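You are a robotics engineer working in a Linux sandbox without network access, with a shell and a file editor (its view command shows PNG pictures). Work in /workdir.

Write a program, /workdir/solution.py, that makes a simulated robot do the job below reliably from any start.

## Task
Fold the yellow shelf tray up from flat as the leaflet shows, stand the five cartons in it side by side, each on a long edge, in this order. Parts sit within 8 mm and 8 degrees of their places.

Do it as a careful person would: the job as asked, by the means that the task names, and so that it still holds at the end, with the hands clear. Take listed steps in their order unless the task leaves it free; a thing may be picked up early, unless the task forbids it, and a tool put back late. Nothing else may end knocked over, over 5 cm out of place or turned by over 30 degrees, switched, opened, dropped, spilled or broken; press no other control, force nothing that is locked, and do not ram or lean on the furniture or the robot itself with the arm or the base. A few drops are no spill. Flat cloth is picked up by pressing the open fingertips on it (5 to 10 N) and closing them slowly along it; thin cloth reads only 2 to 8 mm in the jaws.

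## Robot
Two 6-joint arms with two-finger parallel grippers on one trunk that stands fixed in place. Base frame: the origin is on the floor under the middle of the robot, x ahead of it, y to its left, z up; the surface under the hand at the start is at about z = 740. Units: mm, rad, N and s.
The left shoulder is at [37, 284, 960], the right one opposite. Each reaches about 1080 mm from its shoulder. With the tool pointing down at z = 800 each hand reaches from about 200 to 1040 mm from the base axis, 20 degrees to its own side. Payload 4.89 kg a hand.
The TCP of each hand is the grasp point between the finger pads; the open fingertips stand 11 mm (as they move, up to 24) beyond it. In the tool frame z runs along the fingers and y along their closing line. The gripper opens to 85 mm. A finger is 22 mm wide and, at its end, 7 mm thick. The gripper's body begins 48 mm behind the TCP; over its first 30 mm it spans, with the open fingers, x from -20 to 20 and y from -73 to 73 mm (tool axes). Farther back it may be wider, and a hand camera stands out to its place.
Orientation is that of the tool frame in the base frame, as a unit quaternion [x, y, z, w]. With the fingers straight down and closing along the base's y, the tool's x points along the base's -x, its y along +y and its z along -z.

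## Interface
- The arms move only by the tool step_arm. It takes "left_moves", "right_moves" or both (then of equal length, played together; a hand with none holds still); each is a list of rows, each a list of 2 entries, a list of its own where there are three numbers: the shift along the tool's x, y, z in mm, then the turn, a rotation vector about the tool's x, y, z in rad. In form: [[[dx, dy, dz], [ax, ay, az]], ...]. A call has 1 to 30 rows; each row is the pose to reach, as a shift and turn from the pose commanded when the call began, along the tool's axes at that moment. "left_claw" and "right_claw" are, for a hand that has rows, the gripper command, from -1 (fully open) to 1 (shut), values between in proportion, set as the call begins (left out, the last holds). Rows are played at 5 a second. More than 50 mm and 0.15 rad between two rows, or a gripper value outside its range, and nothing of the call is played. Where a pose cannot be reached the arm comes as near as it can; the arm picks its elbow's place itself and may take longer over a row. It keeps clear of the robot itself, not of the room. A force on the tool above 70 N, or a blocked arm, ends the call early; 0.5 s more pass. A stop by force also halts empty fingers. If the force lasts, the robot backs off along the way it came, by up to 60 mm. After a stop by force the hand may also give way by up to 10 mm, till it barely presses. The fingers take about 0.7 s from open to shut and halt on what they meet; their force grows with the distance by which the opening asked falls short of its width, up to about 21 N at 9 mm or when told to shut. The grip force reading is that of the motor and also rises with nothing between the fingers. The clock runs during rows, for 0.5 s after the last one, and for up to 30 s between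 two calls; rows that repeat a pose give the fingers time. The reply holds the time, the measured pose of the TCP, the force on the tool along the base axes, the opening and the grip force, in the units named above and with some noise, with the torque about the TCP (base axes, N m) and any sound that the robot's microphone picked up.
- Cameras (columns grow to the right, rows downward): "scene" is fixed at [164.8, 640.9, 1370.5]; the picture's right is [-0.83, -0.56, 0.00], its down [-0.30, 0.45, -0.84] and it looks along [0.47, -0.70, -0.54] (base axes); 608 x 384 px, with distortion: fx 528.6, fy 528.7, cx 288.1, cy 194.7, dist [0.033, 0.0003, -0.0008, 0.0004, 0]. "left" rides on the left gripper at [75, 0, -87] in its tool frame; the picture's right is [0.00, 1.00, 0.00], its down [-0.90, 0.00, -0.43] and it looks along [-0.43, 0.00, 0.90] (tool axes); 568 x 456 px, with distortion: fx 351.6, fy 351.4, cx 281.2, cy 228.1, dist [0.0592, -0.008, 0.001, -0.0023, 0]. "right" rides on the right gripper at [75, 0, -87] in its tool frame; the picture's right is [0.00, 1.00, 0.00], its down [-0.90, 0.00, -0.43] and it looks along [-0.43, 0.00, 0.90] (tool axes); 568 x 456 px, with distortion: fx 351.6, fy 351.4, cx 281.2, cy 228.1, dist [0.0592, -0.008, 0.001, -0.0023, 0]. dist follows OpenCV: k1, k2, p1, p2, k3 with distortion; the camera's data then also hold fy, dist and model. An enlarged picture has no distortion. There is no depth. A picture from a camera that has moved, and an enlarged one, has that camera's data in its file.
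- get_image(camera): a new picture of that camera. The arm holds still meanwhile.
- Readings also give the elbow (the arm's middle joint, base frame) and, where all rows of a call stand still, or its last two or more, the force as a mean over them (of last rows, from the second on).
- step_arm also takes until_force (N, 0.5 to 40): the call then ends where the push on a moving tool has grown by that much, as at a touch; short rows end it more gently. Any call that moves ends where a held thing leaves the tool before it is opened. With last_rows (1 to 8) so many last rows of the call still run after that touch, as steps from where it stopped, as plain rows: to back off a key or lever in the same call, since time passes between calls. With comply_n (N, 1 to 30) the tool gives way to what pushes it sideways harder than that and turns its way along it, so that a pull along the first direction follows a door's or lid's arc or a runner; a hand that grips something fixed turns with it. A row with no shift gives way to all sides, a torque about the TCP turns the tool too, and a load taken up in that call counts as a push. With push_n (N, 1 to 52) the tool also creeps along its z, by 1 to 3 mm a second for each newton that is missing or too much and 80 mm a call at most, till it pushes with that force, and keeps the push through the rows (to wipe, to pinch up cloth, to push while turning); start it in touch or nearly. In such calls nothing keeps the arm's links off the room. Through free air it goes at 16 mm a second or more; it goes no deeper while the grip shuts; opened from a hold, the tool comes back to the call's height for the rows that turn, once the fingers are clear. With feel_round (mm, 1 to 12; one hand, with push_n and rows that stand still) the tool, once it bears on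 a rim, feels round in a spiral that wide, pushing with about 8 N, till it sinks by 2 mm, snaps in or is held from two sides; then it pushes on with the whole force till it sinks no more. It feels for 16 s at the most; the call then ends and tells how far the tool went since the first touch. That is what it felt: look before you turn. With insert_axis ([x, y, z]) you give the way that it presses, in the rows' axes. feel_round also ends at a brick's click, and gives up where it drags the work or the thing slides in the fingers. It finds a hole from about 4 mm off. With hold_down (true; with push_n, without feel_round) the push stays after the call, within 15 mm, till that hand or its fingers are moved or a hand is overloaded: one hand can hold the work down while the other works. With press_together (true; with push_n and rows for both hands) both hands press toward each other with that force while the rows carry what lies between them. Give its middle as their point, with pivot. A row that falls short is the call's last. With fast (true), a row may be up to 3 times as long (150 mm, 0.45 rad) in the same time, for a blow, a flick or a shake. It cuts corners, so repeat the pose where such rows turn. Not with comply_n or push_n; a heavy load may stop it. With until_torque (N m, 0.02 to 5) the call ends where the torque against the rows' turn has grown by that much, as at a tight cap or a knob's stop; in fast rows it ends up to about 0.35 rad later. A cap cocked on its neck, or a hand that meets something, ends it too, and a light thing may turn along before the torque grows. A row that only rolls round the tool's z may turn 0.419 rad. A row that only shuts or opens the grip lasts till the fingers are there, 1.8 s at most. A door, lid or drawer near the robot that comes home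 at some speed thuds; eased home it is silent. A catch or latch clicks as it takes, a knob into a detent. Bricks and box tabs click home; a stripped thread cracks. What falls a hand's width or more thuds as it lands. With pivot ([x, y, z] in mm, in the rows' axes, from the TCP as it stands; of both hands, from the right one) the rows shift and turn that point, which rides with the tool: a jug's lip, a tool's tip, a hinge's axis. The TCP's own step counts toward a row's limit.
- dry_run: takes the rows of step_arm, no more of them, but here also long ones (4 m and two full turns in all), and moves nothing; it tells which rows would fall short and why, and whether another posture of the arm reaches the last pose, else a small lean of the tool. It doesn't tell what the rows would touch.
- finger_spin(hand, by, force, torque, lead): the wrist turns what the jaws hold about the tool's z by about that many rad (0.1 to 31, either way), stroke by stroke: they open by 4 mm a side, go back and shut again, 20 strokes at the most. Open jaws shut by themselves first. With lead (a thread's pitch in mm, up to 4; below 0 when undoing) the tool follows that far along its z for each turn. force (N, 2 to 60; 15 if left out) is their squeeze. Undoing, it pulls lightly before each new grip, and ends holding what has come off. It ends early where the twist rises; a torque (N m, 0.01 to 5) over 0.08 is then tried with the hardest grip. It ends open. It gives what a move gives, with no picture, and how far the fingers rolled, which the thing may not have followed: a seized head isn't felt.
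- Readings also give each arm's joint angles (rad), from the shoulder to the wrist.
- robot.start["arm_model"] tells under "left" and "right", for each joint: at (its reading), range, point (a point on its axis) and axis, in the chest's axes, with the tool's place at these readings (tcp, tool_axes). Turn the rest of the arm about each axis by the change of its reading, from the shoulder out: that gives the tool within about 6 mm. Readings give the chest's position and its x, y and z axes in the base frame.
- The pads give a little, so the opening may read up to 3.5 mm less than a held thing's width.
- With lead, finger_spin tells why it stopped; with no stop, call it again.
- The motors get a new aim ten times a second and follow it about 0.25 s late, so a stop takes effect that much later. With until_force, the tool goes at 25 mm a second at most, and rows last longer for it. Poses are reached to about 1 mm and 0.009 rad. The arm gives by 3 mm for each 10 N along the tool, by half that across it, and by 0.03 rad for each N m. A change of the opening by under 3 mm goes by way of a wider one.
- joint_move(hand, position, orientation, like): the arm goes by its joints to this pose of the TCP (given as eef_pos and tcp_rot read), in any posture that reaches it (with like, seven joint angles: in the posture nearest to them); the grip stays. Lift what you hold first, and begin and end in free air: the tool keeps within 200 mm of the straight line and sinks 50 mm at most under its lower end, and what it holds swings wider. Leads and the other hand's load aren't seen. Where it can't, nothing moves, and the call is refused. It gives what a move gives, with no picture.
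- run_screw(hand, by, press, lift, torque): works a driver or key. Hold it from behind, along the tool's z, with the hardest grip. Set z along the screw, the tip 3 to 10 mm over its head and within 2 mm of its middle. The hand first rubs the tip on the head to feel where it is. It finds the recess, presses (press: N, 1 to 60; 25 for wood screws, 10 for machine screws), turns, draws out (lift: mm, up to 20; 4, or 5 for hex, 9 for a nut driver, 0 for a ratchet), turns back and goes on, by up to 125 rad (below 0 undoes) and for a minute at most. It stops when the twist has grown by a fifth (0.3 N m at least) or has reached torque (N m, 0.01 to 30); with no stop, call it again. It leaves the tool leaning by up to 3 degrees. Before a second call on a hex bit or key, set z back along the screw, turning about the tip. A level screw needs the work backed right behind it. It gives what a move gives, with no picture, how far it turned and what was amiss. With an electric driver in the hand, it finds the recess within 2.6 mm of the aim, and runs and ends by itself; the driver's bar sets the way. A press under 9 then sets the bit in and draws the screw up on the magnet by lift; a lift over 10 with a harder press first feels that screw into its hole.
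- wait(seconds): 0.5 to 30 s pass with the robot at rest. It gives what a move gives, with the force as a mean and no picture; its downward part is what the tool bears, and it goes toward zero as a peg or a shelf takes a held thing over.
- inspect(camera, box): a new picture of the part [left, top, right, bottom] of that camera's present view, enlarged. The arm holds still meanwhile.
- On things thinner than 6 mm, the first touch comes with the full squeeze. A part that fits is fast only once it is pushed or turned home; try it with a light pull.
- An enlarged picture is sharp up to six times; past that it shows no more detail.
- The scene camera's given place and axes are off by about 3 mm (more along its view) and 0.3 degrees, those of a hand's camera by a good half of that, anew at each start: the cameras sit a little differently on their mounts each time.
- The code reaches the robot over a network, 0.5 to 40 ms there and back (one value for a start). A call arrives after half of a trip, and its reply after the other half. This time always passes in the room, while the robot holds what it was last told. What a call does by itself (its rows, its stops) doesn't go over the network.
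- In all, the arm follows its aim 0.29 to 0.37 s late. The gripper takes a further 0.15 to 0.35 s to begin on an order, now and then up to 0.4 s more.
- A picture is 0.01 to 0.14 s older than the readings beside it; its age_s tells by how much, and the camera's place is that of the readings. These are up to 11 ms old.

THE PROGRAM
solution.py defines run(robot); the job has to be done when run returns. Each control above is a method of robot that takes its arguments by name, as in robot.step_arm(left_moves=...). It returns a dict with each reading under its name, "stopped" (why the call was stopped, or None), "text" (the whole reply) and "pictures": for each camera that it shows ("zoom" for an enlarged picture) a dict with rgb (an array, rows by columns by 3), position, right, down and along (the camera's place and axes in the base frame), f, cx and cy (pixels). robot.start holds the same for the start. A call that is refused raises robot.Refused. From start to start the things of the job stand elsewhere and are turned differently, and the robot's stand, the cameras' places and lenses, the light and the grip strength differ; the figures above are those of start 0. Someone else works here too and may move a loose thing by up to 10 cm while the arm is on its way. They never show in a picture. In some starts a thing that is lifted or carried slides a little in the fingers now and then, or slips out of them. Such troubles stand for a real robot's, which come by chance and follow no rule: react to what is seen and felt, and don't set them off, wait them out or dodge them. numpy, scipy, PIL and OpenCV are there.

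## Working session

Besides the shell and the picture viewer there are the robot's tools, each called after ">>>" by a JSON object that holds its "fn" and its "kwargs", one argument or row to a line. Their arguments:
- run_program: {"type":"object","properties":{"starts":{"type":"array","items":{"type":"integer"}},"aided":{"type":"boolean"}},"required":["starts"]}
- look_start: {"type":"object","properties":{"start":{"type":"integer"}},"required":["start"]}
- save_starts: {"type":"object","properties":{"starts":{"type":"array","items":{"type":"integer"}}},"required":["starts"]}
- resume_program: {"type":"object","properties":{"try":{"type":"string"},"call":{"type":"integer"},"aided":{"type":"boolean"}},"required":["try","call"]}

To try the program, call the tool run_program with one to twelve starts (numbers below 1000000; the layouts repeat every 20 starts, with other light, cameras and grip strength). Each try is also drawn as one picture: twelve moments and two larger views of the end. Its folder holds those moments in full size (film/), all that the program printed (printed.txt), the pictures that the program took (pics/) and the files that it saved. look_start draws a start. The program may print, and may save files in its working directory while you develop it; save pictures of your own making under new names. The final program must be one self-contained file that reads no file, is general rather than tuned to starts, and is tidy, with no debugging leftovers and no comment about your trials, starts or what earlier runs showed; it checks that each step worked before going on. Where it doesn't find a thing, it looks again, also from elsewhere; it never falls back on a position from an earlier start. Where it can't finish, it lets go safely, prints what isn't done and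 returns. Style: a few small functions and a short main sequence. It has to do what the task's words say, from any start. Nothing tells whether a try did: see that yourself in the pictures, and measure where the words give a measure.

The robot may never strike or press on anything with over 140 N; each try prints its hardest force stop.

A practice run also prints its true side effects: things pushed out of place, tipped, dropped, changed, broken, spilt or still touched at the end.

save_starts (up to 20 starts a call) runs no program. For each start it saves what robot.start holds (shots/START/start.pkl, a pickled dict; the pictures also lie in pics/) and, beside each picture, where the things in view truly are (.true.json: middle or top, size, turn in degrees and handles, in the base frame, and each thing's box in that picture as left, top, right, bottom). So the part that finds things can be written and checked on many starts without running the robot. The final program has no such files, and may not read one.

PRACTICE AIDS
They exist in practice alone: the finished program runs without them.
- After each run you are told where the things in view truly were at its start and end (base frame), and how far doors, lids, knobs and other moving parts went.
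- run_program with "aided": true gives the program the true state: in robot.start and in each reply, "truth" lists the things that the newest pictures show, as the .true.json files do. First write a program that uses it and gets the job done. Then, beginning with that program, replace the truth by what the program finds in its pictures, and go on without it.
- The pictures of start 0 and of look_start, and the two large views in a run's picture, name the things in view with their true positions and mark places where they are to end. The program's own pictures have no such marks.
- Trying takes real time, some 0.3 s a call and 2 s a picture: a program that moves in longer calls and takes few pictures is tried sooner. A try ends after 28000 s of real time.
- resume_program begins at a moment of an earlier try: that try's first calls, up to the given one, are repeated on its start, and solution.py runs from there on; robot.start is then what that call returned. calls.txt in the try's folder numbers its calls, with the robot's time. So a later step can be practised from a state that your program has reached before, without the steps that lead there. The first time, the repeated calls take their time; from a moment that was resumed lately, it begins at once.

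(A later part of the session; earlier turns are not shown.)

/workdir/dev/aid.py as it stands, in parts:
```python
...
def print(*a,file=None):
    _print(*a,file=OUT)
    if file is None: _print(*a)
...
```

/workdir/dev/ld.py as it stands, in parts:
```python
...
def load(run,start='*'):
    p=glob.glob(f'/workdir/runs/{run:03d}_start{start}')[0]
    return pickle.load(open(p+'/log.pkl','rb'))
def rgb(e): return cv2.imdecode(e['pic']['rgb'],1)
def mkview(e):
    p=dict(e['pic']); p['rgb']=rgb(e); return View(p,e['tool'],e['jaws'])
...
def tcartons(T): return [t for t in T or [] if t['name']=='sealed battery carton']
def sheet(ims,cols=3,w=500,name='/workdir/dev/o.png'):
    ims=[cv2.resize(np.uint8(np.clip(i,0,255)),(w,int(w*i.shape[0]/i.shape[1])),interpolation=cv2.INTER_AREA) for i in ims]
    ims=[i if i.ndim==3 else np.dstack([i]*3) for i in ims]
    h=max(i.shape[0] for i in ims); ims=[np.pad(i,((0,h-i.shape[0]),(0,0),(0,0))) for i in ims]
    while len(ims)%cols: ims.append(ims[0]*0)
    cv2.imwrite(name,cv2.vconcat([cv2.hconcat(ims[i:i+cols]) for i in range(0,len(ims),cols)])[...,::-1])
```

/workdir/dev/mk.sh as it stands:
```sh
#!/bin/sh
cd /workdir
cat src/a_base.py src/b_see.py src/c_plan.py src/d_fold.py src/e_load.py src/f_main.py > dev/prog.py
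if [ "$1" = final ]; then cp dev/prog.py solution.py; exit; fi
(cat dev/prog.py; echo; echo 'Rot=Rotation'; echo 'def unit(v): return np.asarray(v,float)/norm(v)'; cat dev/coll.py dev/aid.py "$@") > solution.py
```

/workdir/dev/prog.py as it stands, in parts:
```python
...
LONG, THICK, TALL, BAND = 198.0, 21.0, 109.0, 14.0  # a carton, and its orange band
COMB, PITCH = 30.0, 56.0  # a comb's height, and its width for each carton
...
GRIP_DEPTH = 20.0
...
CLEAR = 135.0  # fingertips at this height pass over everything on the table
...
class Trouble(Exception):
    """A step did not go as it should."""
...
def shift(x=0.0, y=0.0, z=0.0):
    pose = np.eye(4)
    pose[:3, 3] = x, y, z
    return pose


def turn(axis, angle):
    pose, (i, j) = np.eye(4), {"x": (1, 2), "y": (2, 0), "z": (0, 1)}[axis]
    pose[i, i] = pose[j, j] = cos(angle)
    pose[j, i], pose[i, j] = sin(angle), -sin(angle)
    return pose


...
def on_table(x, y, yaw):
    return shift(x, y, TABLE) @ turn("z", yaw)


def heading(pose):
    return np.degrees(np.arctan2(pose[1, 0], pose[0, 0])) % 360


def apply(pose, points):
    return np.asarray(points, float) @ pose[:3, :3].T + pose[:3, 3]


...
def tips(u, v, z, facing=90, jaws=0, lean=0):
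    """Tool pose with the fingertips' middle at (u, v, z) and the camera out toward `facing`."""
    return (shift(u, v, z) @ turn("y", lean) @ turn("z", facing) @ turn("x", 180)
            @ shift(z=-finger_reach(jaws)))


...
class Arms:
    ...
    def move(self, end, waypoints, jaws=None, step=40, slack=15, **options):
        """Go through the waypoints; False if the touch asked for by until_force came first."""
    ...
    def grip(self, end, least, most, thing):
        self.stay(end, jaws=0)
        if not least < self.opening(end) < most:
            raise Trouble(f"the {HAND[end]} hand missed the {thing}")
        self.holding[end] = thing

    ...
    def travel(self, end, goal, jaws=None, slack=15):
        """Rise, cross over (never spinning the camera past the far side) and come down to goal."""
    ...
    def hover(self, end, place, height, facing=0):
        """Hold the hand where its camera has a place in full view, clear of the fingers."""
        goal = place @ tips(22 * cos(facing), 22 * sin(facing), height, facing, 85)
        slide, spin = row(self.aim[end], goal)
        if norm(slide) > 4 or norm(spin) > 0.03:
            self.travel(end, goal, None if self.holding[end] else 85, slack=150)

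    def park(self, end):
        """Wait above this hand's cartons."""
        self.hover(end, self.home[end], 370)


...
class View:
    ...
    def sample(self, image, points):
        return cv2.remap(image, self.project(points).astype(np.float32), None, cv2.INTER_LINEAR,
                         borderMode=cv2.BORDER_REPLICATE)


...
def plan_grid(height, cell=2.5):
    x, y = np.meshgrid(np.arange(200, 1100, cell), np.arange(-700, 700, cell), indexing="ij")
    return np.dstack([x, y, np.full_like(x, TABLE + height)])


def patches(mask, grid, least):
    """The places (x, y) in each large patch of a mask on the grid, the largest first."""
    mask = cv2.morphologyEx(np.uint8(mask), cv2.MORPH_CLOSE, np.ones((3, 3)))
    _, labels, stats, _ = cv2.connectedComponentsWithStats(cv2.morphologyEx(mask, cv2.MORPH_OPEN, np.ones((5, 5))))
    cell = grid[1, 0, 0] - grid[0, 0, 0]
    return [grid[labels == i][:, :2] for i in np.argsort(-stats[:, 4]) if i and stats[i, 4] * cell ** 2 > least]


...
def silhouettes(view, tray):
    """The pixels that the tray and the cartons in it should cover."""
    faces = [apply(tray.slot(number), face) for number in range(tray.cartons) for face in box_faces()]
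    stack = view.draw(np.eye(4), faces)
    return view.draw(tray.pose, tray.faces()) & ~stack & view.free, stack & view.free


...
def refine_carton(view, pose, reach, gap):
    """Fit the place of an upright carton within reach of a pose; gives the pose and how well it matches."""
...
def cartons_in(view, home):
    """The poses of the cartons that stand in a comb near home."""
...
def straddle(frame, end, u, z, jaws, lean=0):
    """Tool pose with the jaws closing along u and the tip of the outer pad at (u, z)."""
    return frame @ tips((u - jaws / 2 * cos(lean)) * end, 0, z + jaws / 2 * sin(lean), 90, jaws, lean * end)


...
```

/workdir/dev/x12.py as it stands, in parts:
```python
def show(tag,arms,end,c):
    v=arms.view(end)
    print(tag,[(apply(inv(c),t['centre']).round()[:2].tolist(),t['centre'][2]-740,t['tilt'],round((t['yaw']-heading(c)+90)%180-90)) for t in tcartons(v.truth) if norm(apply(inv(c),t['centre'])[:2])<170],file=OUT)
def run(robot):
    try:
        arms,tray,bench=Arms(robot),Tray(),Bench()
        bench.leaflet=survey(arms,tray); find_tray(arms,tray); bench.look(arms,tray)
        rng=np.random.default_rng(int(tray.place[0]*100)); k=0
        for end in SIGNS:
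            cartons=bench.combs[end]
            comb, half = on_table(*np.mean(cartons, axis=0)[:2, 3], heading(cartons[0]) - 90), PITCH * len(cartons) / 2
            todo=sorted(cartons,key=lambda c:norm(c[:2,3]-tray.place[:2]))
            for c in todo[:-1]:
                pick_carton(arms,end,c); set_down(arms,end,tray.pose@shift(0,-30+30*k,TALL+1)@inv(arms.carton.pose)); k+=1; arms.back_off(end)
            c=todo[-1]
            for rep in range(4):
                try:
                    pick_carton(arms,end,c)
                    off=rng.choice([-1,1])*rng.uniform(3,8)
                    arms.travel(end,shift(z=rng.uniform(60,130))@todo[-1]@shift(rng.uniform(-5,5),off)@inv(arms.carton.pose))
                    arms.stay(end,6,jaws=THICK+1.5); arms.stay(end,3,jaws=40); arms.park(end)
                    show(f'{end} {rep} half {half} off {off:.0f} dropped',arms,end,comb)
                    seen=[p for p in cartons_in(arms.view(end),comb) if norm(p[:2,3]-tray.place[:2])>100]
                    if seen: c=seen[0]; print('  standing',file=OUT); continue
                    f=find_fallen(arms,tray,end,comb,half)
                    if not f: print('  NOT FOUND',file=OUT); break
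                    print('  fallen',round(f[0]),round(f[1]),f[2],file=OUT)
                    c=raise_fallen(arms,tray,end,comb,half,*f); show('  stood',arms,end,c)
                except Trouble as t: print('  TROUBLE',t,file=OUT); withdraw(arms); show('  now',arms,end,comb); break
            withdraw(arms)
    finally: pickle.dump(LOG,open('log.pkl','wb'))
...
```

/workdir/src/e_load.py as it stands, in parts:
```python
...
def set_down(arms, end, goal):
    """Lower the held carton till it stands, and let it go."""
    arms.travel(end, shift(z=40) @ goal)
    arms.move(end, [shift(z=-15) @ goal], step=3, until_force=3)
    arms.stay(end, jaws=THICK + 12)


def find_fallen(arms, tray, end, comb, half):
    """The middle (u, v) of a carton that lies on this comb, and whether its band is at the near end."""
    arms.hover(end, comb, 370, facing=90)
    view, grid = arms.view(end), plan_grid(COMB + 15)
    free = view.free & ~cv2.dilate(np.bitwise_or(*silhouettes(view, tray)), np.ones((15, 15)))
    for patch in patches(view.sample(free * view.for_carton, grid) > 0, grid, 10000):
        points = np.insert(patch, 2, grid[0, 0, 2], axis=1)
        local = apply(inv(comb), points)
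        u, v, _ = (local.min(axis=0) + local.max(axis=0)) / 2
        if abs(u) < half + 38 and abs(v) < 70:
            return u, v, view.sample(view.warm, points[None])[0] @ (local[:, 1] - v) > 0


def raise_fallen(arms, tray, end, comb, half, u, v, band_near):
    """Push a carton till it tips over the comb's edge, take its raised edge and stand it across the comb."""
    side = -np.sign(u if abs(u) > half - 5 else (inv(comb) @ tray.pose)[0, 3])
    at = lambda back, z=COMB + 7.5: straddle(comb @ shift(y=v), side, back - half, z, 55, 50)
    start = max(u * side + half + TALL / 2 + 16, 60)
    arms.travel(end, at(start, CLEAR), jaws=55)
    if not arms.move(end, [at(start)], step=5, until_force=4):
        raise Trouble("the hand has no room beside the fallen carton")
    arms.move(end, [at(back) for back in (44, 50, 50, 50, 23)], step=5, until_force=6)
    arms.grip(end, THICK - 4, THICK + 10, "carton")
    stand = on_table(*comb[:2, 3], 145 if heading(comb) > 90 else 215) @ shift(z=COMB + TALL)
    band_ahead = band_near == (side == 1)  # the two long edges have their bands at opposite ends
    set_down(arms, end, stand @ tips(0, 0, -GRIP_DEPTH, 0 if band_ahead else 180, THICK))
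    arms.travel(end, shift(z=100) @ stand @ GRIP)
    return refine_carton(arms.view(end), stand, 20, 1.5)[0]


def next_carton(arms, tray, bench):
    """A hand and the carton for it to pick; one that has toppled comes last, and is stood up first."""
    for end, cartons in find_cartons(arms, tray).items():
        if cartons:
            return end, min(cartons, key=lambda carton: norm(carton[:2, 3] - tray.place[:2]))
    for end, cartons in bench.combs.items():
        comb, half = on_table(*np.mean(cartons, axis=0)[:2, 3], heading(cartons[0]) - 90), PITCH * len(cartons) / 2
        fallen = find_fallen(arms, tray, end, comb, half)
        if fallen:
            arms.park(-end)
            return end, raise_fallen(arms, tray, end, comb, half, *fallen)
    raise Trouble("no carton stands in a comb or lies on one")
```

>>> {"fn": "run_program", "kwargs": {
  "starts": [0,2,5,9],
  "aided": true
}}

```text
start 0: the program ran to its end; ended at 414 s after 277 calls; force stops 0; side effects: st carton4 was dropped, not set down; st carton0 was dropped, not set down; picture: runs/066_start0/film.png
truly, at the start (base frame, mm): yellow shelf tray middle [591.0, -39.0, 741.0], turned 103.0 degrees; sealed battery carton middle [718.0, 324.0, 800.0], turned -33.0 degrees; sealed battery carton middle [688.0, 277.0, 800.0], turned -33.0 degrees; sealed battery carton middle [657.0, 230.0, 800.0], turned -33.0 degrees; sealed battery carton middle [648.0, -410.0, 800.0], turned -2.0 degrees; sealed battery carton middle [646.0, -466.0, 800.0], turned -2.0 degrees; yellow shelf tray right inner wall middle [548.0, 146.0, 741.0], turned to -0.0 degrees (shut 90.0, open 0.0); yellow shelf tray right wall top middle [554.0, 119.0, 741.0], turned to -0.0 degrees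 (shut 90.0, open 0.0); carton comb middle [688.0, 277.0, 755.0], turned -123.0 degrees; yellow shelf tray right front ear middle [639.0, 105.0, 741.0], turned to 0.0 degrees (shut 90.0, open 0.0); yellow shelf tray right outer wall middle [560.0, 92.0, 741.0], turned to 0.0 degrees (shut 90.0, open 0.0); yellow shelf tray right back ear middle [484.0, 69.0, 741.0], turned to 0.0 degrees (shut 90.0, open 0.0); yellow shelf tray left back ear middle [543.0, -183.0, 741.0], turned to 0.0 degrees (shut 90.0, open 0.0); yellow shelf tray left wall top middle [628.0, -197.0, 741.0], turned to -0.0 degrees (shut 90.0, open 0.0); yellow shelf tray left inner wall middle [635.0, -224.0, 741.0], turned to -0.0 degrees (shut 90.0, open 0.0); yellow shelf tray left outer wall middle [622.0, -169.0, 741.0], turned to 0.0 degrees (shut 90.0, open 0.0)
truly, at the end (base frame, mm): yellow shelf tray middle [591.0, -39.0, 741.0], turned 103.0 degrees; sealed battery carton middle [677.0, 291.0, 825.0], turned -145.0 degrees; sealed battery carton middle [586.0, -41.0, 796.0], turned -77.0 degrees; sealed battery carton middle [616.0, -36.0, 796.0], turned -76.0 degrees; sealed battery carton middle [561.0, -47.0, 796.0], turned -77.0 degrees; sealed battery carton middle [628.0, -512.0, 772.0], turned 178.0 degrees; carton comb middle [647.0, -438.0, 755.0], turned -92.0 degrees; carton comb middle [688.0, 277.0, 755.0], turned -123.0 degrees; yellow shelf tray right front ear middle [639.0, 105.0, 741.0], turned to 0.1 degrees (shut 90.0, open 0.0); yellow shelf tray right inner wall middle [548.0, 146.0, 741.0], turned to 0.1 degrees (shut 90.0, open 0.0); yellow shelf tray right wall top middle [554.0, 119.0, 741.0], turned to -0.1 degrees (shut 90.0, open 0.0); yellow shelf tray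 left inner wall middle [635.0, -224.0, 741.0], turned to -0.0 degrees (shut 90.0, open 0.0); yellow shelf tray right outer wall middle [560.0, 92.0, 741.0], turned to 0.1 degrees (shut 90.0, open 0.0)
truly, parts that move: yellow shelf tray right inner wall turns from 90 (shut) to 0 (open) degrees: -0 at the start, -0 to 0.1 on the way, 0.1 at the end; yellow shelf tray right wall top turns from 90 (shut) to 0 (open) degrees: -0 at the start, -0.1 to -0 on the way, -0.1 at the end; yellow shelf tray right front ear turns from 90 (shut) to 0 (open) degrees: 0 at the start, 0 to 0.1 on the way, 0.1 at the end; yellow shelf tray right outer wall turns from 90 (shut) to 0 (open) degrees: 0 at the start, 0 to 0.1 on the way, 0.1 at the end; yellow shelf tray right back ear turns from 90 (shut) to 0 (open) degrees: 0 at the start, 0 to 0.1 on the way, 0.1 at the end; yellow shelf tray left back ear turns from 90 (shut) to 0 (open) degrees: 0 at the start, 0 to 0 on the way, 0 at the end; yellow shelf tray left wall top turns from 90 (shut) to 0 (open) degrees: -0 at the start, -0 to -0 on the way, -0 at the end; yellow shelf tray left inner wall turns from 90 (shut) to 0 (open) degrees: -0 at the start, -0 to -0 on the way, -0 at the end
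NOTE heard: thud ['stay', 'run']
NOTE heard: thud ['stay', 'run']
NOTE heard: thud ['stay', 'run']
NOTE heard: thud ['stay', 'run']
NOTE heard: thud ['stay', 'run']

start 2: the program ran to its end; ended at 385 s after 265 calls; force stops 0; side effects: none; picture: runs/066_start2/film.png
truly, at the start (base frame, mm): yellow shelf tray middle [605.0, -3.0, 741.0], turned 115.0 degrees; sealed battery carton middle [612.0, 362.0, 800.0], turned 23.0 degrees; sealed battery carton middle [634.0, 311.0, 800.0], turned 23.0 degrees; sealed battery carton middle [656.0, 259.0, 800.0], turned 23.0 degrees; sealed battery carton middle [518.0, -248.0, 800.0], turned -4.0 degrees; sealed battery carton middle [514.0, -304.0, 800.0], turned -4.0 degrees; carton comb middle [634.0, 311.0, 755.0], turned -67.0 degrees; yellow shelf tray right inner wall middle [524.0, 169.0, 741.0], turned to -0.0 degrees (shut 90.0, open 0.0); yellow shelf tray right front ear middle [622.0, 148.0, 741.0], turned to 0.0 degrees (shut 90.0, open 0.0); yellow shelf tray right wall top middle [536.0, 144.0, 741.0], turned to -0.0 degrees (shut 90.0, open 0.0); yellow shelf tray right outer wall middle [548.0, 118.0, 741.0], turned to 0.0 degrees (shut 90.0, open 0.0); yellow shelf tray left inner wall middle [686.0, -175.0, 741.0], turned to -0.0 degrees (shut 90.0, open 0.0); yellow shelf tray left wall top middle [674.0, -150.0, 741.0], turned to -0.0 degrees (shut 90.0, open 0.0); yellow shelf tray left back ear middle [589.0, -154.0, 741.0], turned to 0.0 degrees (shut 90.0, open 0.0); yellow shelf tray left outer wall middle [662.0, -124.0, 741.0], turned to 0.0 degrees (shut 90.0, open 0.0); carton comb middle [516.0, -276.0, 755.0], turned -94.0 degrees
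truly, at the end (base frame, mm): yellow shelf tray middle [605.0, -3.0, 741.0], turned 115.0 degrees; sealed battery carton middle [605.0, 272.0, 780.0], turned 145.0 degrees; sealed battery carton middle [604.0, -2.0, 796.0], turned -65.0 degrees; sealed battery carton middle [632.0, 9.0, 796.0], turned -65.0 degrees; sealed battery carton middle [576.0, -14.0, 796.0], turned -65.0 degrees; sealed battery carton middle [489.0, -238.0, 780.0], turned -145.0 degrees; carton comb middle [634.0, 311.0, 755.0], turned -67.0 degrees; carton comb middle [516.0, -276.0, 755.0], turned -94.0 degrees; yellow shelf tray left back ear middle [589.0, -154.0, 741.0], turned to -0.0 degrees (shut 90.0, open 0.0); yellow shelf tray right front ear middle [622.0, 148.0, 741.0], turned to 0.1 degrees (shut 90.0, open 0.0); yellow shelf tray right inner wall middle [524.0, 169.0, 741.0], turned to -0.0 degrees (shut 90.0, open 0.0); yellow shelf tray right wall top middle [536.0, 144.0, 741.0], turned to 0.0 degrees (shut 90.0, open 0.0); yellow shelf tray right outer wall middle [548.0, 118.0, 741.0], turned to 0.0 degrees (shut 90.0, open 0.0); yellow shelf tray left inner wall middle [686.0, -175.0, 741.0], turned to -0.0 degrees (shut 90.0, open 0.0); yellow shelf tray left wall top middle [674.0, -150.0, 741.0], turned to -0.0 degrees (shut 90.0, open 0.0); yellow shelf tray left outer wall middle [662.0, -124.0, 741.0], turned to 0.1 degrees (shut 90.0, open 0.0)
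truly, parts that move: yellow shelf tray right inner wall turns from 90 (shut) to 0 (open) degrees: -0 at the start, -0 to -0 on the way, -0 at the end; yellow shelf tray right front ear turns from 90 (shut) to 0 (open) degrees: 0 at the start, 0 to 0.1 on the way, 0.1 at the end; yellow shelf tray right wall top turns from 90 (shut) to 0 (open) degrees: -0 at the start, -0 to -0 on the way, 0 at the end; yellow shelf tray right outer wall turns from 90 (shut) to 0 (open) degrees: 0 at the start, 0 to 0.1 on the way, 0 at the end; yellow shelf tray left inner wall turns from 90 (shut) to 0 (open) degrees: -0 at the start, -0 to -0 on the way, -0 at the end; yellow shelf tray left wall top turns from 90 (shut) to 0 (open) degrees: -0 at the start, -0 to -0 on the way, -0 at the end; yellow shelf tray left back ear turns from 90 (shut) to 0 (open) degrees: 0 at the start, 0 to 0 on the way, -0 at the end; yellow shelf tray left outer wall turns from 90 (shut) to 0 (open) degrees: 0 at the start, 0 to 0.1 on the way, 0.1 at the end
NOTE heard: thud ['stay', 'run']
NOTE heard: thud ['stay', 'run']
NOTE heard: thud ['stay', 'run']

start 5: the program ran to its end; ended at 394 s after 248 calls; force stops 0; side effects: st carton4 was dropped, not set down; st carton0 was dropped, not set down; picture: runs/066_start5/film.png
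truly, at the start (base frame, mm): yellow shelf tray middle [653.0, 11.0, 741.0], turned -116.0 degrees; sealed battery carton middle [710.0, 418.0, 800.0], turned 23.0 degrees; sealed battery carton middle [731.0, 366.0, 800.0], turned 23.0 degrees; sealed battery carton middle [753.0, 315.0, 800.0], turned 23.0 degrees; sealed battery carton middle [632.0, -310.0, 800.0], turned -12.0 degrees; sealed battery carton middle [621.0, -365.0, 800.0], turned -12.0 degrees; carton comb middle [626.0, -338.0, 755.0], turned -102.0 degrees; yellow shelf tray right inner wall middle [568.0, -159.0, 741.0], turned to -0.0 degrees (shut 90.0, open 0.0); carton comb middle [731.0, 366.0, 755.0], turned -67.0 degrees; yellow shelf tray right wall top middle [581.0, -134.0, 741.0], turned to -0.0 degrees (shut 90.0, open 0.0); yellow shelf tray right outer wall middle [594.0, -109.0, 741.0], turned to 0.0 degrees (shut 90.0, open 0.0); yellow shelf tray left front ear middle [640.0, 162.0, 741.0], turned to -0.0 degrees (shut 90.0, open 0.0); yellow shelf tray right back ear middle [667.0, -140.0, 741.0], turned to 0.0 degrees (shut 90.0, open 0.0); yellow shelf tray right front ear middle [524.0, -69.0, 741.0], turned to 0.0 degrees (shut 90.0, open 0.0); yellow shelf tray left inner wall middle [738.0, 181.0, 741.0], turned to -0.0 degrees (shut 90.0, open 0.0); yellow shelf tray left wall top middle [726.0, 156.0, 741.0], turned to -0.0 degrees (shut 90.0, open 0.0)
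truly, at the end (base frame, mm): yellow shelf tray middle [653.0, 11.0, 741.0], turned -116.0 degrees; sealed battery carton middle [732.0, 374.0, 825.0], turned -35.0 degrees; sealed battery carton middle [652.0, 13.0, 796.0], turned -116.0 degrees; sealed battery carton middle [679.0, 0.0, 796.0], turned -116.0 degrees; sealed battery carton middle [625.0, 26.0, 796.0], turned -117.0 degrees; sealed battery carton middle [603.0, -361.0, 800.0], turned -12.0 degrees; carton comb middle [731.0, 366.0, 755.0], turned -67.0 degrees; carton comb middle [626.0, -338.0, 755.0], turned -101.0 degrees; yellow shelf tray right inner wall middle [568.0, -159.0, 741.0], turned to -0.0 degrees (shut 90.0, open 0.0); yellow shelf tray left inner wall middle [738.0, 181.0, 741.0], turned to -0.0 degrees (shut 90.0, open 0.0); yellow shelf tray right wall top middle [581.0, -134.0, 741.0], turned to -0.0 degrees (shut 90.0, open 0.0); yellow shelf tray right back ear middle [667.0, -140.0, 741.0], turned to 0.1 degrees (shut 90.0, open 0.0); yellow shelf tray left wall top middle [726.0, 156.0, 741.0], turned to -0.1 degrees (shut 90.0, open 0.0); yellow shelf tray left front ear middle [640.0, 162.0, 741.0], turned to 0.1 degrees (shut 90.0, open 0.0); yellow shelf tray right outer wall middle [594.0, -109.0, 741.0], turned to 0.0 degrees (shut 90.0, open 0.0); yellow shelf tray left outer wall middle [713.0, 131.0, 741.0], turned to 0.1 degrees (shut 90.0, open 0.0)
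truly, parts that move: yellow shelf tray right inner wall turns from 90 (shut) to 0 (open) degrees: -0 at the start, -0 to -0 on the way, -0 at the end; yellow shelf tray right wall top turns from 90 (shut) to 0 (open) degrees: -0 at the start, -0 to -0 on the way, -0 at the end; yellow shelf tray right outer wall turns from 90 (shut) to 0 (open) degrees: 0 at the start, 0 to 0.1 on the way, 0 at the end; yellow shelf tray left front ear turns from 90 (shut) to 0 (open) degrees: -0 at the start, -0 to 0.1 on the way, 0.1 at the end; yellow shelf tray right back ear turns from 90 (shut) to 0 (open) degrees: 0 at the start, 0 to 0.1 on the way, 0.1 at the end; yellow shelf tray right front ear turns from 90 (shut) to 0 (open) degrees: 0 at the start, 0 to 0 on the way, 0 at the end; yellow shelf tray left inner wall turns from 90 (shut) to 0 (open) degrees: -0 at the start, -0 to -0 on the way, -0 at the end; yellow shelf tray left wall top turns from 90 (shut) to 0 (open) degrees: -0 at the start, -0.1 to -0 on the way, -0.1 at the end
NOTE heard: thud ['stay', 'run']
NOTE heard: thud ['stay', 'run']
NOTE heard: thud ['stay', 'run']
NOTE heard: thud ['stay', 'run']

start 9: the program ran to its end; ended at 367 s after 232 calls; force stops 0; side effects: none; picture: runs/066_start9/film.png
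truly, at the start (base frame, mm): yellow shelf tray middle [583.0, -76.0, 741.0], turned -138.0 degrees; sealed battery carton middle [625.0, 379.0, 800.0], turned -33.0 degrees; sealed battery carton middle [594.0, 332.0, 800.0], turned -33.0 degrees; sealed battery carton middle [564.0, 285.0, 800.0], turned -33.0 degrees; sealed battery carton middle [573.0, -288.0, 800.0], turned 22.0 degrees; sealed battery carton middle [594.0, -339.0, 800.0], turned 22.0 degrees; carton comb middle [584.0, -314.0, 755.0], turned -68.0 degrees; yellow shelf tray right back ear middle [540.0, -221.0, 741.0], turned to 0.0 degrees (shut 90.0, open 0.0); yellow shelf tray back wall middle [637.0, -136.0, 741.0], turned to -0.0 degrees (shut 90.0, open 0.0); yellow shelf tray left front ear middle [626.0, 70.0, 741.0], turned to -0.0 degrees (shut 90.0, open 0.0); carton comb middle [594.0, 332.0, 755.0], turned -123.0 degrees; yellow shelf tray right outer wall middle [483.0, -165.0, 741.0], turned to 0.0 degrees (shut 90.0, open 0.0); yellow shelf tray right wall top middle [462.0, -184.0, 741.0], turned to -0.0 degrees (shut 90.0, open 0.0); yellow shelf tray front wall middle [529.0, -15.0, 741.0], turned to -0.0 degrees (shut 90.0, open 0.0); yellow shelf tray right inner wall middle [441.0, -203.0, 741.0], turned to -0.0 degrees (shut 90.0, open 0.0); yellow shelf tray left outer wall middle [683.0, 14.0, 741.0], turned to 0.0 degrees (shut 90.0, open 0.0)
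truly, at the end (base frame, mm): yellow shelf tray middle [583.0, -76.0, 741.0], turned -138.0 degrees; sealed battery carton middle [630.0, 375.0, 800.0], turned 147.0 degrees; sealed battery carton middle [577.0, -74.0, 796.0], turned -138.0 degrees; sealed battery carton middle [602.0, -98.0, 796.0], turned -137.0 degrees; sealed battery carton middle [558.0, -53.0, 796.0], turned -137.0 degrees; sealed battery carton middle [625.0, -402.0, 767.0], turned -158.0 degrees; carton comb middle [584.0, -314.0, 755.0], turned -68.0 degrees; carton comb middle [594.0, 332.0, 755.0], turned -123.0 degrees; yellow shelf tray right back ear middle [540.0, -221.0, 741.0], turned to 0.0 degrees (shut 90.0, open 0.0); yellow shelf tray right inner wall middle [441.0, -203.0, 741.0], turned to 0.0 degrees (shut 90.0, open 0.0); yellow shelf tray right wall top middle [462.0, -184.0, 741.0], turned to -0.0 degrees (shut 90.0, open 0.0); yellow shelf tray right outer wall middle [483.0, -165.0, 741.0], turned to 0.0 degrees (shut 90.0, open 0.0); yellow shelf tray back wall middle [637.0, -136.0, 741.0], turned to 0.0 degrees (shut 90.0, open 0.0)
truly, parts that move: yellow shelf tray right back ear turns from 90 (shut) to 0 (open) degrees: 0 at the start, 0 to 0.1 on the way, 0 at the end; yellow shelf tray back wall turns from 90 (shut) to 0 (open) degrees: -0 at the start, -0 to 0.1 on the way, 0 at the end; yellow shelf tray left front ear turns from 90 (shut) to 0 (open) degrees: -0 at the start, -0 to 0.1 on the way, 0.1 at the end; yellow shelf tray right outer wall turns from 90 (shut) to 0 (open) degrees: 0 at the start, 0 to 0.1 on the way, 0 at the end; yellow shelf tray right wall top turns from 90 (shut) to 0 (open) degrees: -0 at the start, -0 to -0 on the way, -0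 at the end; yellow shelf tray front wall turns from 90 (shut) to 0 (open) degrees: -0 at the start, -0 to 0.1 on the way, 0.1 at the end; yellow shelf tray right inner wall turns from 90 (shut) to 0 (open) degrees: -0 at the start, -0 to -0 on the way, 0 at the end; yellow shelf tray left outer wall turns from 90 (shut) to 0 (open) degrees: 0 at the start, 0 to 0.1 on the way, 0.1 at the end
NOTE heard: thud ['stay', 'run']
NOTE heard: thud ['stay', 'run']
```

```bash
cd /workdir; for f in runs/066_*; do echo == $f; grep -v " tray \|held\|NOTE heard\|set_down" $f/dev.txt | cut -c1-200; done
```

```text
== runs/066_start0
1 0 half 84.0 off -5 dropped [([54.0, -0.0], 60.0, 0, -89)]
  standing
1 1 half 84.0 off -3 dropped [([56.0, -12.0], 60.0, 0, -89)]
  standing
1 2 half 84.0 off -8 dropped [([9.0, 2.0], 40.0, 90, -89)]
  fallen 13 -12 False
  before grip [([15.0, 5.0, 52.0], 116)] [0.4, -0.3, -0.1]
  stood [([-1.0, 3.0], 85.0, 180, 0)]
1 3 half 84.0 off 7 dropped [([109.0, 7.0], 30.0, 68, -89)]
  fallen 100 6 False
  before grip [([1.0, -2.0, 61.0], 68)] [0.0, -0.4, -0.3]
  stood [([11.0, 3.0], 85.0, 0, 0)]
-1 0 half 56.0 off -6 dropped [([-78.0, 1.0], 31.0, 114, -90)]
  fallen -71 0 False
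  before grip [([1.0, 2.0, 60.0], 114)] [-0.5, -0.4, 1.1]
  stood [([-1.0, 1.0], 84.0, 180, 0)]
-1 1 half 56.0 off 5 dropped [([19.0, -3.0], 40.0, 90, 89)]
  fallen 15 -3 False
  before grip [([2.0, -7.0, 49.0], 61)] [1.0, -0.2, 0.6]
  stood [([-1.0, 1.0], 84.0, 0, 1)]
-1 2 half 56.0 off -5 dropped [([-74.0, 14.0], 32.0, 115, -90)]
  standing
  TROUBLE the carton is not where it was
  now [([-74.0, 14.0], 32.0, 115, -90)]
== runs/066_start2
1 0 half 84.0 off -8 dropped [([11.0, 0.0], 40.0, 90, 90)]
  fallen -1 0 False
  before grip [([-3.0, 3.0, 55.0], 114)] [0.5, -0.2, 0.2]
  stood [([-2.0, 0.0], 85.0, 180, 0)]
1 1 half 84.0 off 4 dropped [([109.0, 6.0], 31.0, 67, 90)]
  fallen 97 5 False
  before grip [([1.0, 2.0, 62.0], 67)] [0.9, -0.6, -0.1]
  stood [([8.0, 69.0], 40.0, 90, 10)]
  TROUBLE the carton is not where it was
  now [([-25.0, 40.0], 40.0, 90, 32)]
-1 0 half 56.0 off 8 dropped [([16.0, 5.0], 40.0, 90, -89)]
  fallen 15 5 True
  before grip [([-2.0, -4.0, 53.0], 115)] [0.0, 0.0, 0.3]
  stood [([0.0, 1.0], 84.0, 180, 0)]
-1 1 half 56.0 off -5 dropped [([-28.0, -2.0], 60.0, 180, -89)]
  standing
-1 2 half 56.0 off 4 dropped [([-28.0, 17.0], 60.0, 180, -89)]
  standing
-1 3 half 56.0 off -8 dropped [([-80.0, 8.0], 31.0, 67, -89)]
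  fallen -72 7 True
  before grip [([1.0, 2.0, 63.0], 67)] [0.6, -0.2, 0.2]
  stood [([24.0, -22.0], 40.0, 90, 10)]
== runs/066_start5
1 0 half 84.0 off 6 dropped [([101.0, 1.0], 33.0, 115, -90)]
  fallen 88 -2 True
  before grip [([3.0, -4.0, 55.0], 116)] [1.3, -0.5, -0.6]
  stood [([-0.0, 2.0], 85.0, 180, 0)]
1 1 half 84.0 off 6 dropped [([109.0, 2.0], 30.0, 68, -88)]
  fallen 100 -1 False
  before grip [([3.0, -2.0, 63.0], 67)] [-0.1, -0.3, -0.1]
  stood [([9.0, 2.0], 85.0, 0, 1)]
1 2 half 84.0 off -7 dropped [([9.0, -4.0], 40.0, 90, -90)]
  fallen 1 -6 False
  before grip [([2.0, 2.0, 58.0], 113)] [-0.9, -0.4, -0.7]
  stood [([0.0, 1.0], 85.0, 180, -1)]
1 3 half 84.0 off 4 dropped [([106.0, 4.0], 31.0, 67, -90)]
  fallen 94 1 False
  before grip [([4.0, -2.0, 59.0], 66)] [-0.9, -0.2, 0.1]
  stood [([0.0, 2.0], 85.0, 0, 0)]
-1 0 half 56.0 off -4 dropped [([-28.0, 10.0], 60.0, 0, -89)]
  standing
FAILED MOVE ['nudge', 'pick_carton', 'run', '<module>'] [597.9, -359.9, 894.0] [-0.4, -1.1, 0.4] 0.0 goal [ 597.2 -359.5  893.9] ["right joints allow a turn about the tool's z of: [2.967, -2.967]"]
  TROUBLE the carton slipped out of the right hand
  now [([-27.0, 16.0], 60.0, 0, 90)]
== runs/066_start9
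1 0 half 84.0 off 3 dropped [([103.0, -1.0], 33.0, 116, -90)]
  fallen 95 -1 True
  before grip [([-1.0, -4.0, 56.0], 116)] [0.6, -0.5, -0.5]
  stood [([-2.0, 1.0], 85.0, 180, 0)]
1 1 half 84.0 off -7 dropped [([11.0, 9.0], 40.0, 90, -90)]
  fallen 10 12 True
  before grip [([-2.0, 6.0, 51.0], 62)] [0.4, 0.1, 0.2]
  stood [([6.0, -1.0], 85.0, 0, 0)]
1 2 half 84.0 off -5 dropped [([57.0, -9.0], 60.0, 0, -90)]
  NOT FOUND
-1 0 half 56.0 off 8 dropped [([13.0, 4.0], 40.0, 90, -89)]
  fallen 13 7 True
  before grip [([-3.0, -3.0, 56.0], 114)] [1.0, -0.4, -0.6]
  stood [([-3.0, 0.0], 84.0, 180, 0)]
-1 1 half 56.0 off -4 dropped [([-94.0, -8.0], 28.0, 70, 90)]
  fallen -90 -6 True
  before grip [([-4.0, -5.0, 74.0], 70)] [-0.6, 0.1, 0.5]
  TROUBLE the right hand missed the carton
  now [([-100.0, -8.0], 27.0, 72, 90)]
```

```bash
cd /workdir; cat > dev/t2.py <<'E'
from ld import *
import prog
ims=[]
for s,pick in ((0,-3),(9,None)):
    L=load(66,s)
    for i,e in enumerate(L):
        if e['label']!='run': continue
        view=mkview(e); 
        T=[t for t in tcartons(e['truth']) if norm(np.array(t['centre'][:2])-e['tool'][:2,3])<200]
        home=on_table(*e['tool'][:2,3],180)
        P=[p for p in cartons_in(view,home) if norm(p[:2,3]-e['tray']['place'][:2])>100]
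        print(s,i,[(t['centre'],t['tilt']) for t in T],[(p[:2,3].round(),round(float(refine_carton(view,p,6,1.2)[1]),2)) for p in P])
        if bool(P)!=any(t['tilt']%180<5 or t['tilt']>175 for t in T): ims.append(rgb(e))
sheet(ims,2,560)
E
cd dev; python t2.py
```

```text
0 12 [([715.0, 325.0, 800.0], 0)] [(array([713., 326.]), 0.56)]
0 16 [([726.0, 320.0, 800.0], 0)] [(array([724., 321.]), 0.54)]
0 20 [([689.0, 289.0, 780.0], 90)] []
0 28 [([740.0, 375.0, 770.0], 68)] []
0 38 [([641.0, -516.0, 771.0], 114)] []
0 46 [([649.0, -419.0, 780.0], 90)] []
0 54 [([628.0, -512.0, 772.0], 115)] [(array([ 628., -462.]), 0.06)]
9 12 [([648.0, 418.0, 773.0], 116)] []
9 20 [([589.0, 347.0, 780.0], 90)] []
9 28 [([630.0, 375.0, 800.0], 0)] []
9 35 [([571.0, -302.0, 780.0], 90)] []
9 43 [([623.0, -397.0, 768.0], 70)] []
```

View /workdir/dev/o.png

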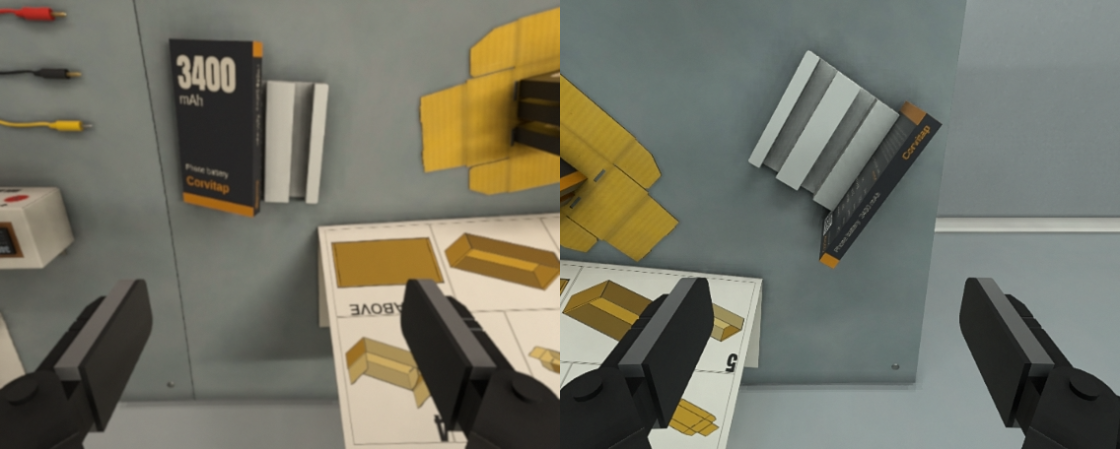

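```bash
cd /workdir; python - <<'E'
p='src/e_load.py'; s=open(p).read()
a=s.index('def find_fallen'); b=s.index('def next_carton')
s=s[:a]+'''def find_fallen(arms, tray, end, comb, half):
    """The middle (u, v) of a carton that lies on this comb or leans on its edge."""
    arms.hover(end, comb, 370, facing=90)
    view, grid = arms.view(end), plan_grid(COMB + 15)
    free = view.free & ~cv2.dilate(np.bitwise_or(*silhouettes(view, tray)), np.ones((15, 15)))
    for patch in patches(view.sample(free * view.for_carton, grid) > 0, grid, 10000):
        points = apply(inv(comb), np.insert(patch, 2, 0, axis=1))
        u, v, _ = (points.min(axis=0) + points.max(axis=0)) / 2
        if abs(u) < half + 38 and abs(v) < 70:
            return u, v


def raise_fallen(arms, tray, end, comb, half, u, v):
    """Push a carton till it tips over the comb's edge, take its raised edge and stand it across the comb."""
    side = -np.sign(u if abs(u) > half - 5 else (inv(comb) @ tray.pose)[0, 3])
    at = lambda back, z=COMB + 7.5: straddle(comb @ shift(y=v), side, back - half, z, 55, 50)
    start, deepest = max(u * side + half + TALL / 2 + 16, 60), np.interp(abs(u) - half, (0, 30), (21, 0))
    arms.travel(end, at(start, CLEAR), jaws=55)
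    if not arms.move(end, [at(start)], step=5, until_force=4):
        raise Trouble("the hand has no room beside the fallen carton")
    arms.move(end, [at(back) for back in (44, 50, 50, 50, deepest)], step=5, until_force=6)
    arms.grip(end, THICK - 4, THICK + 10, "carton")
    stand = on_table(*comb[:2, 3], 145 if heading(comb) > 90 else 215) @ shift(z=COMB + TALL)
    set_down(arms, end, stand @ tips(0, 0, -GRIP_DEPTH, 0, THICK))
    arms.park(end)
    view = arms.view(end)
    return max((refine_carton(view, stand @ turn("z", yaw), 20, 1.5) for yaw in (0, 180)), key=lambda fit: fit[1])[0]


'''+s[b:]
open(p,'w').write(s)
p='dev/x12.py'; s=open(p).read()
s=s.replace("round(f[0]),round(f[1]),f[2]","round(f[0]),round(f[1])").replace("show('  stood',arms,end,c)","show(f'  stood {heading(c):.0f}',arms,end,c)")
open(p,'w').write(s)
E
dev/mk.sh dev/x12.py
```

```text
(no output)
```

>>> {"fn": "run_program", "kwargs": {
  "starts": [0,2,9],
  "aided": true
}}

```text
start 0: the program ran to its end; ended at 547 s after 342 calls; force stops 0; side effects: none; picture: runs/067_start0/film.png
truly, at the start (base frame, mm): yellow shelf tray middle [591.0, -39.0, 741.0], turned 103.0 degrees; sealed battery carton middle [718.0, 324.0, 800.0], turned -33.0 degrees; sealed battery carton middle [688.0, 277.0, 800.0], turned -33.0 degrees; sealed battery carton middle [657.0, 230.0, 800.0], turned -33.0 degrees; sealed battery carton middle [648.0, -410.0, 800.0], turned -2.0 degrees; sealed battery carton middle [646.0, -466.0, 800.0], turned -2.0 degrees; yellow shelf tray right inner wall middle [548.0, 146.0, 741.0], turned to -0.0 degrees (shut 90.0, open 0.0); yellow shelf tray right wall top middle [554.0, 119.0, 741.0], turned to -0.0 degrees (shut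 90.0, open 0.0); carton comb middle [688.0, 277.0, 755.0], turned -123.0 degrees; yellow shelf tray right front ear middle [639.0, 105.0, 741.0], turned to 0.0 degrees (shut 90.0, open 0.0); yellow shelf tray right outer wall middle [560.0, 92.0, 741.0], turned to 0.0 degrees (shut 90.0, open 0.0); yellow shelf tray right back ear middle [484.0, 69.0, 741.0], turned to 0.0 degrees (shut 90.0, open 0.0); yellow shelf tray left back ear middle [543.0, -183.0, 741.0], turned to 0.0 degrees (shut 90.0, open 0.0); yellow shelf tray left wall top middle [628.0, -197.0, 741.0], turned to -0.0 degrees (shut 90.0, open 0.0); yellow shelf tray left inner wall middle [635.0, -224.0, 741.0], turned to -0.0 degrees (shut 90.0, open 0.0); yellow shelf tray left outer wall middle [622.0, -169.0, 741.0], turned to 0.0 degrees (shut 90.0, open 0.0)
truly, at the end (base frame, mm): yellow shelf tray middle [591.0, -39.0, 741.0], turned 103.0 degrees; sealed battery carton middle [674.0, 296.0, 825.0], turned -146.0 degrees; sealed battery carton middle [586.0, -39.0, 796.0], turned -77.0 degrees; sealed battery carton middle [616.0, -33.0, 796.0], turned -77.0 degrees; sealed battery carton middle [560.0, -47.0, 796.0], turned -77.0 degrees; sealed battery carton middle [646.0, -440.0, 824.0], turned 35.0 degrees; carton comb middle [688.0, 277.0, 755.0], turned -123.0 degrees; carton comb middle [647.0, -438.0, 755.0], turned -92.0 degrees; yellow shelf tray right inner wall middle [548.0, 146.0, 741.0], turned to 0.1 degrees (shut 90.0, open 0.0); yellow shelf tray right front ear middle [639.0, 105.0, 741.0], turned to 0.1 degrees (shut 90.0, open 0.0); yellow shelf tray right wall top middle [554.0, 119.0, 741.0], turned to -0.1 degrees (shut 90.0, open 0.0); yellow shelf tray right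 outer wall middle [560.0, 92.0, 741.0], turned to 0.1 degrees (shut 90.0, open 0.0); yellow shelf tray left inner wall middle [635.0, -224.0, 741.0], turned to -0.0 degrees (shut 90.0, open 0.0)
truly, parts that move: yellow shelf tray right inner wall turns from 90 (shut) to 0 (open) degrees: -0 at the start, -0.1 to 0.1 on the way, 0.1 at the end; yellow shelf tray right wall top turns from 90 (shut) to 0 (open) degrees: -0 at the start, -0.1 to -0 on the way, -0.1 at the end; yellow shelf tray right front ear turns from 90 (shut) to 0 (open) degrees: 0 at the start, 0 to 0.1 on the way, 0.1 at the end; yellow shelf tray right outer wall turns from 90 (shut) to 0 (open) degrees: 0 at the start, 0 to 0.1 on the way, 0.1 at the end; yellow shelf tray right back ear turns from 90 (shut) to 0 (open) degrees: 0 at the start, 0 to 0.1 on the way, 0.1 at the end; yellow shelf tray left back ear turns from 90 (shut) to 0 (open) degrees: 0 at the start, 0 to 0 on the way, 0 at the end; yellow shelf tray left wall top turns from 90 (shut) to 0 (open) degrees: -0 at the start, -0 to -0 on the way, -0 at the end; yellow shelf tray left inner wall turns from 90 (shut) to 0 (open) degrees: -0 at the start, -0 to -0 on the way, -0 at the end
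NOTE heard: thud ['stay', 'run']
NOTE heard: thud ['stay', 'run']
NOTE heard: thud, thud ['stay', 'run']
NOTE heard: thud ['stay', 'run']
NOTE heard: thud ['stay', 'run']

start 2: the program ran to its end; ended at 332 s after 227 calls; force stops 0; side effects: none; picture: runs/067_start2/film.png
truly, at the start (base frame, mm): yellow shelf tray middle [605.0, -3.0, 741.0], turned 115.0 degrees; sealed battery carton middle [612.0, 362.0, 800.0], turned 23.0 degrees; sealed battery carton middle [634.0, 311.0, 800.0], turned 23.0 degrees; sealed battery carton middle [656.0, 259.0, 800.0], turned 23.0 degrees; sealed battery carton middle [518.0, -248.0, 800.0], turned -4.0 degrees; sealed battery carton middle [514.0, -304.0, 800.0], turned -4.0 degrees; carton comb middle [634.0, 311.0, 755.0], turned -67.0 degrees; yellow shelf tray right inner wall middle [524.0, 169.0, 741.0], turned to -0.0 degrees (shut 90.0, open 0.0); yellow shelf tray right front ear middle [622.0, 148.0, 741.0], turned to 0.0 degrees (shut 90.0, open 0.0); yellow shelf tray right wall top middle [536.0, 144.0, 741.0], turned to -0.0 degrees (shut 90.0, open 0.0); yellow shelf tray right outer wall middle [548.0, 118.0, 741.0], turned to 0.0 degrees (shut 90.0, open 0.0); yellow shelf tray left inner wall middle [686.0, -175.0, 741.0], turned to -0.0 degrees (shut 90.0, open 0.0); yellow shelf tray left wall top middle [674.0, -150.0, 741.0], turned to -0.0 degrees (shut 90.0, open 0.0); yellow shelf tray left back ear middle [589.0, -154.0, 741.0], turned to 0.0 degrees (shut 90.0, open 0.0); yellow shelf tray left outer wall middle [662.0, -124.0, 741.0], turned to 0.0 degrees (shut 90.0, open 0.0); carton comb middle [516.0, -276.0, 755.0], turned -94.0 degrees
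truly, at the end (base frame, mm): yellow shelf tray middle [605.0, -3.0, 741.0], turned 115.0 degrees; sealed battery carton middle [608.0, 271.0, 780.0], turned -35.0 degrees; sealed battery carton middle [603.0, -4.0, 796.0], turned -65.0 degrees; sealed battery carton middle [632.0, 9.0, 796.0], turned -65.0 degrees; sealed battery carton middle [577.0, -17.0, 796.0], turned -65.0 degrees; sealed battery carton middle [507.0, -305.0, 800.0], turned -4.0 degrees; carton comb middle [516.0, -276.0, 755.0], turned -94.0 degrees; carton comb middle [634.0, 311.0, 755.0], turned -67.0 degrees; yellow shelf tray left back ear middle [589.0, -154.0, 741.0], turned to 0.0 degrees (shut 90.0, open 0.0); yellow shelf tray right front ear middle [622.0, 148.0, 741.0], turned to 0.1 degrees (shut 90.0, open 0.0); yellow shelf tray right inner wall middle [524.0, 169.0, 741.0], turned to -0.0 degrees (shut 90.0, open 0.0); yellow shelf tray right wall top middle [536.0, 144.0, 741.0], turned to -0.0 degrees (shut 90.0, open 0.0); yellow shelf tray right outer wall middle [548.0, 118.0, 741.0], turned to 0.1 degrees (shut 90.0, open 0.0); yellow shelf tray left inner wall middle [686.0, -175.0, 741.0], turned to -0.0 degrees (shut 90.0, open 0.0); yellow shelf tray left wall top middle [674.0, -150.0, 741.0], turned to -0.0 degrees (shut 90.0, open 0.0); yellow shelf tray left outer wall middle [662.0, -124.0, 741.0], turned to 0.1 degrees (shut 90.0, open 0.0)
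truly, parts that move: yellow shelf tray right inner wall turns from 90 (shut) to 0 (open) degrees: -0 at the start, -0 to -0 on the way, -0 at the end; yellow shelf tray right front ear turns from 90 (shut) to 0 (open) degrees: 0 at the start, 0 to 0.1 on the way, 0.1 at the end; yellow shelf tray right wall top turns from 90 (shut) to 0 (open) degrees: -0 at the start, -0 to -0 on the way, -0 at the end; yellow shelf tray right outer wall turns from 90 (shut) to 0 (open) degrees: 0 at the start, 0 to 0.1 on the way, 0.1 at the end; yellow shelf tray left inner wall turns from 90 (shut) to 0 (open) degrees: -0 at the start, -0 to -0 on the way, -0 at the end; yellow shelf tray left wall top turns from 90 (shut) to 0 (open) degrees: -0 at the start, -0 to -0 on the way, -0 at the end; yellow shelf tray left back ear turns from 90 (shut) to 0 (open) degrees: 0 at the start, 0 to 0 on the way, 0 at the end; yellow shelf tray left outer wall turns from 90 (shut) to 0 (open) degrees: 0 at the start, 0 to 0.1 on the way, 0.1 at the end
NOTE heard: thud ['stay', 'run']
NOTE heard: thud ['travel', 'hover']
NOTE heard: thud ['stay', 'run']

start 9: the program ran to its end; ended at 482 s after 302 calls; force stops 0; side effects: none; picture: runs/067_start9/film.png
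truly, at the start (base frame, mm): yellow shelf tray middle [583.0, -76.0, 741.0], turned -138.0 degrees; sealed battery carton middle [625.0, 379.0, 800.0], turned -33.0 degrees; sealed battery carton middle [594.0, 332.0, 800.0], turned -33.0 degrees; sealed battery carton middle [564.0, 285.0, 800.0], turned -33.0 degrees; sealed battery carton middle [573.0, -288.0, 800.0], turned 22.0 degrees; sealed battery carton middle [594.0, -339.0, 800.0], turned 22.0 degrees; carton comb middle [584.0, -314.0, 755.0], turned -68.0 degrees; yellow shelf tray right back ear middle [540.0, -221.0, 741.0], turned to 0.0 degrees (shut 90.0, open 0.0); yellow shelf tray back wall middle [637.0, -136.0, 741.0], turned to -0.0 degrees (shut 90.0, open 0.0); yellow shelf tray left front ear middle [626.0, 70.0, 741.0], turned to -0.0 degrees (shut 90.0, open 0.0); carton comb middle [594.0, 332.0, 755.0], turned -123.0 degrees; yellow shelf tray right outer wall middle [483.0, -165.0, 741.0], turned to 0.0 degrees (shut 90.0, open 0.0); yellow shelf tray right wall top middle [462.0, -184.0, 741.0], turned to -0.0 degrees (shut 90.0, open 0.0); yellow shelf tray front wall middle [529.0, -15.0, 741.0], turned to -0.0 degrees (shut 90.0, open 0.0); yellow shelf tray right inner wall middle [441.0, -203.0, 741.0], turned to -0.0 degrees (shut 90.0, open 0.0); yellow shelf tray left outer wall middle [683.0, 14.0, 741.0], turned to 0.0 degrees (shut 90.0, open 0.0)
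truly, at the end (base frame, mm): yellow shelf tray middle [583.0, -76.0, 741.0], turned -138.0 degrees; sealed battery carton middle [617.0, 294.0, 780.0], turned -146.0 degrees; sealed battery carton middle [580.0, -74.0, 796.0], turned -138.0 degrees; sealed battery carton middle [599.0, -98.0, 796.0], turned -138.0 degrees; sealed battery carton middle [561.0, -50.0, 796.0], turned -138.0 degrees; sealed battery carton middle [620.0, -419.0, 750.0], turned -158.0 degrees; carton comb middle [594.0, 332.0, 755.0], turned -123.0 degrees; carton comb middle [584.0, -313.0, 755.0], turned -68.0 degrees; yellow shelf tray right back ear middle [540.0, -221.0, 741.0], turned to 0.0 degrees (shut 90.0, open 0.0); yellow shelf tray right inner wall middle [441.0, -203.0, 741.0], turned to 0.0 degrees (shut 90.0, open 0.0); yellow shelf tray right wall top middle [462.0, -184.0, 741.0], turned to -0.0 degrees (shut 90.0, open 0.0); yellow shelf tray right outer wall middle [483.0, -165.0, 741.0], turned to 0.0 degrees (shut 90.0, open 0.0); yellow shelf tray back wall middle [637.0, -136.0, 741.0], turned to -0.0 degrees (shut 90.0, open 0.0)
truly, parts that move: yellow shelf tray right back ear turns from 90 (shut) to 0 (open) degrees: 0 at the start, 0 to 0.1 on the way, 0 at the end; yellow shelf tray back wall turns from 90 (shut) to 0 (open) degrees: -0 at the start, -0 to 0.1 on the way, -0 at the end; yellow shelf tray left front ear turns from 90 (shut) to 0 (open) degrees: -0 at the start, -0 to 0.1 on the way, 0.1 at the end; yellow shelf tray right outer wall turns from 90 (shut) to 0 (open) degrees: 0 at the start, 0 to 0.1 on the way, 0 at the end; yellow shelf tray right wall top turns from 90 (shut) to 0 (open) degrees: -0 at the start, -0 to -0 on the way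, -0 at the end; yellow shelf tray front wall turns from 90 (shut) to 0 (open) degrees: -0 at the start, -0 to -0 on the way, 0 at the end; yellow shelf tray right inner wall turns from 90 (shut) to 0 (open) degrees: -0 at the start, -0 to -0 on the way, 0 at the end; yellow shelf tray left outer wall turns from 90 (shut) to 0 (open) degrees: 0 at the start, 0 to 0.1 on the way, 0.1 at the end
NOTE heard: thud ['stay', 'run']
NOTE heard: thud ['stay', 'run']
NOTE heard: thud ['stay', 'run']
```

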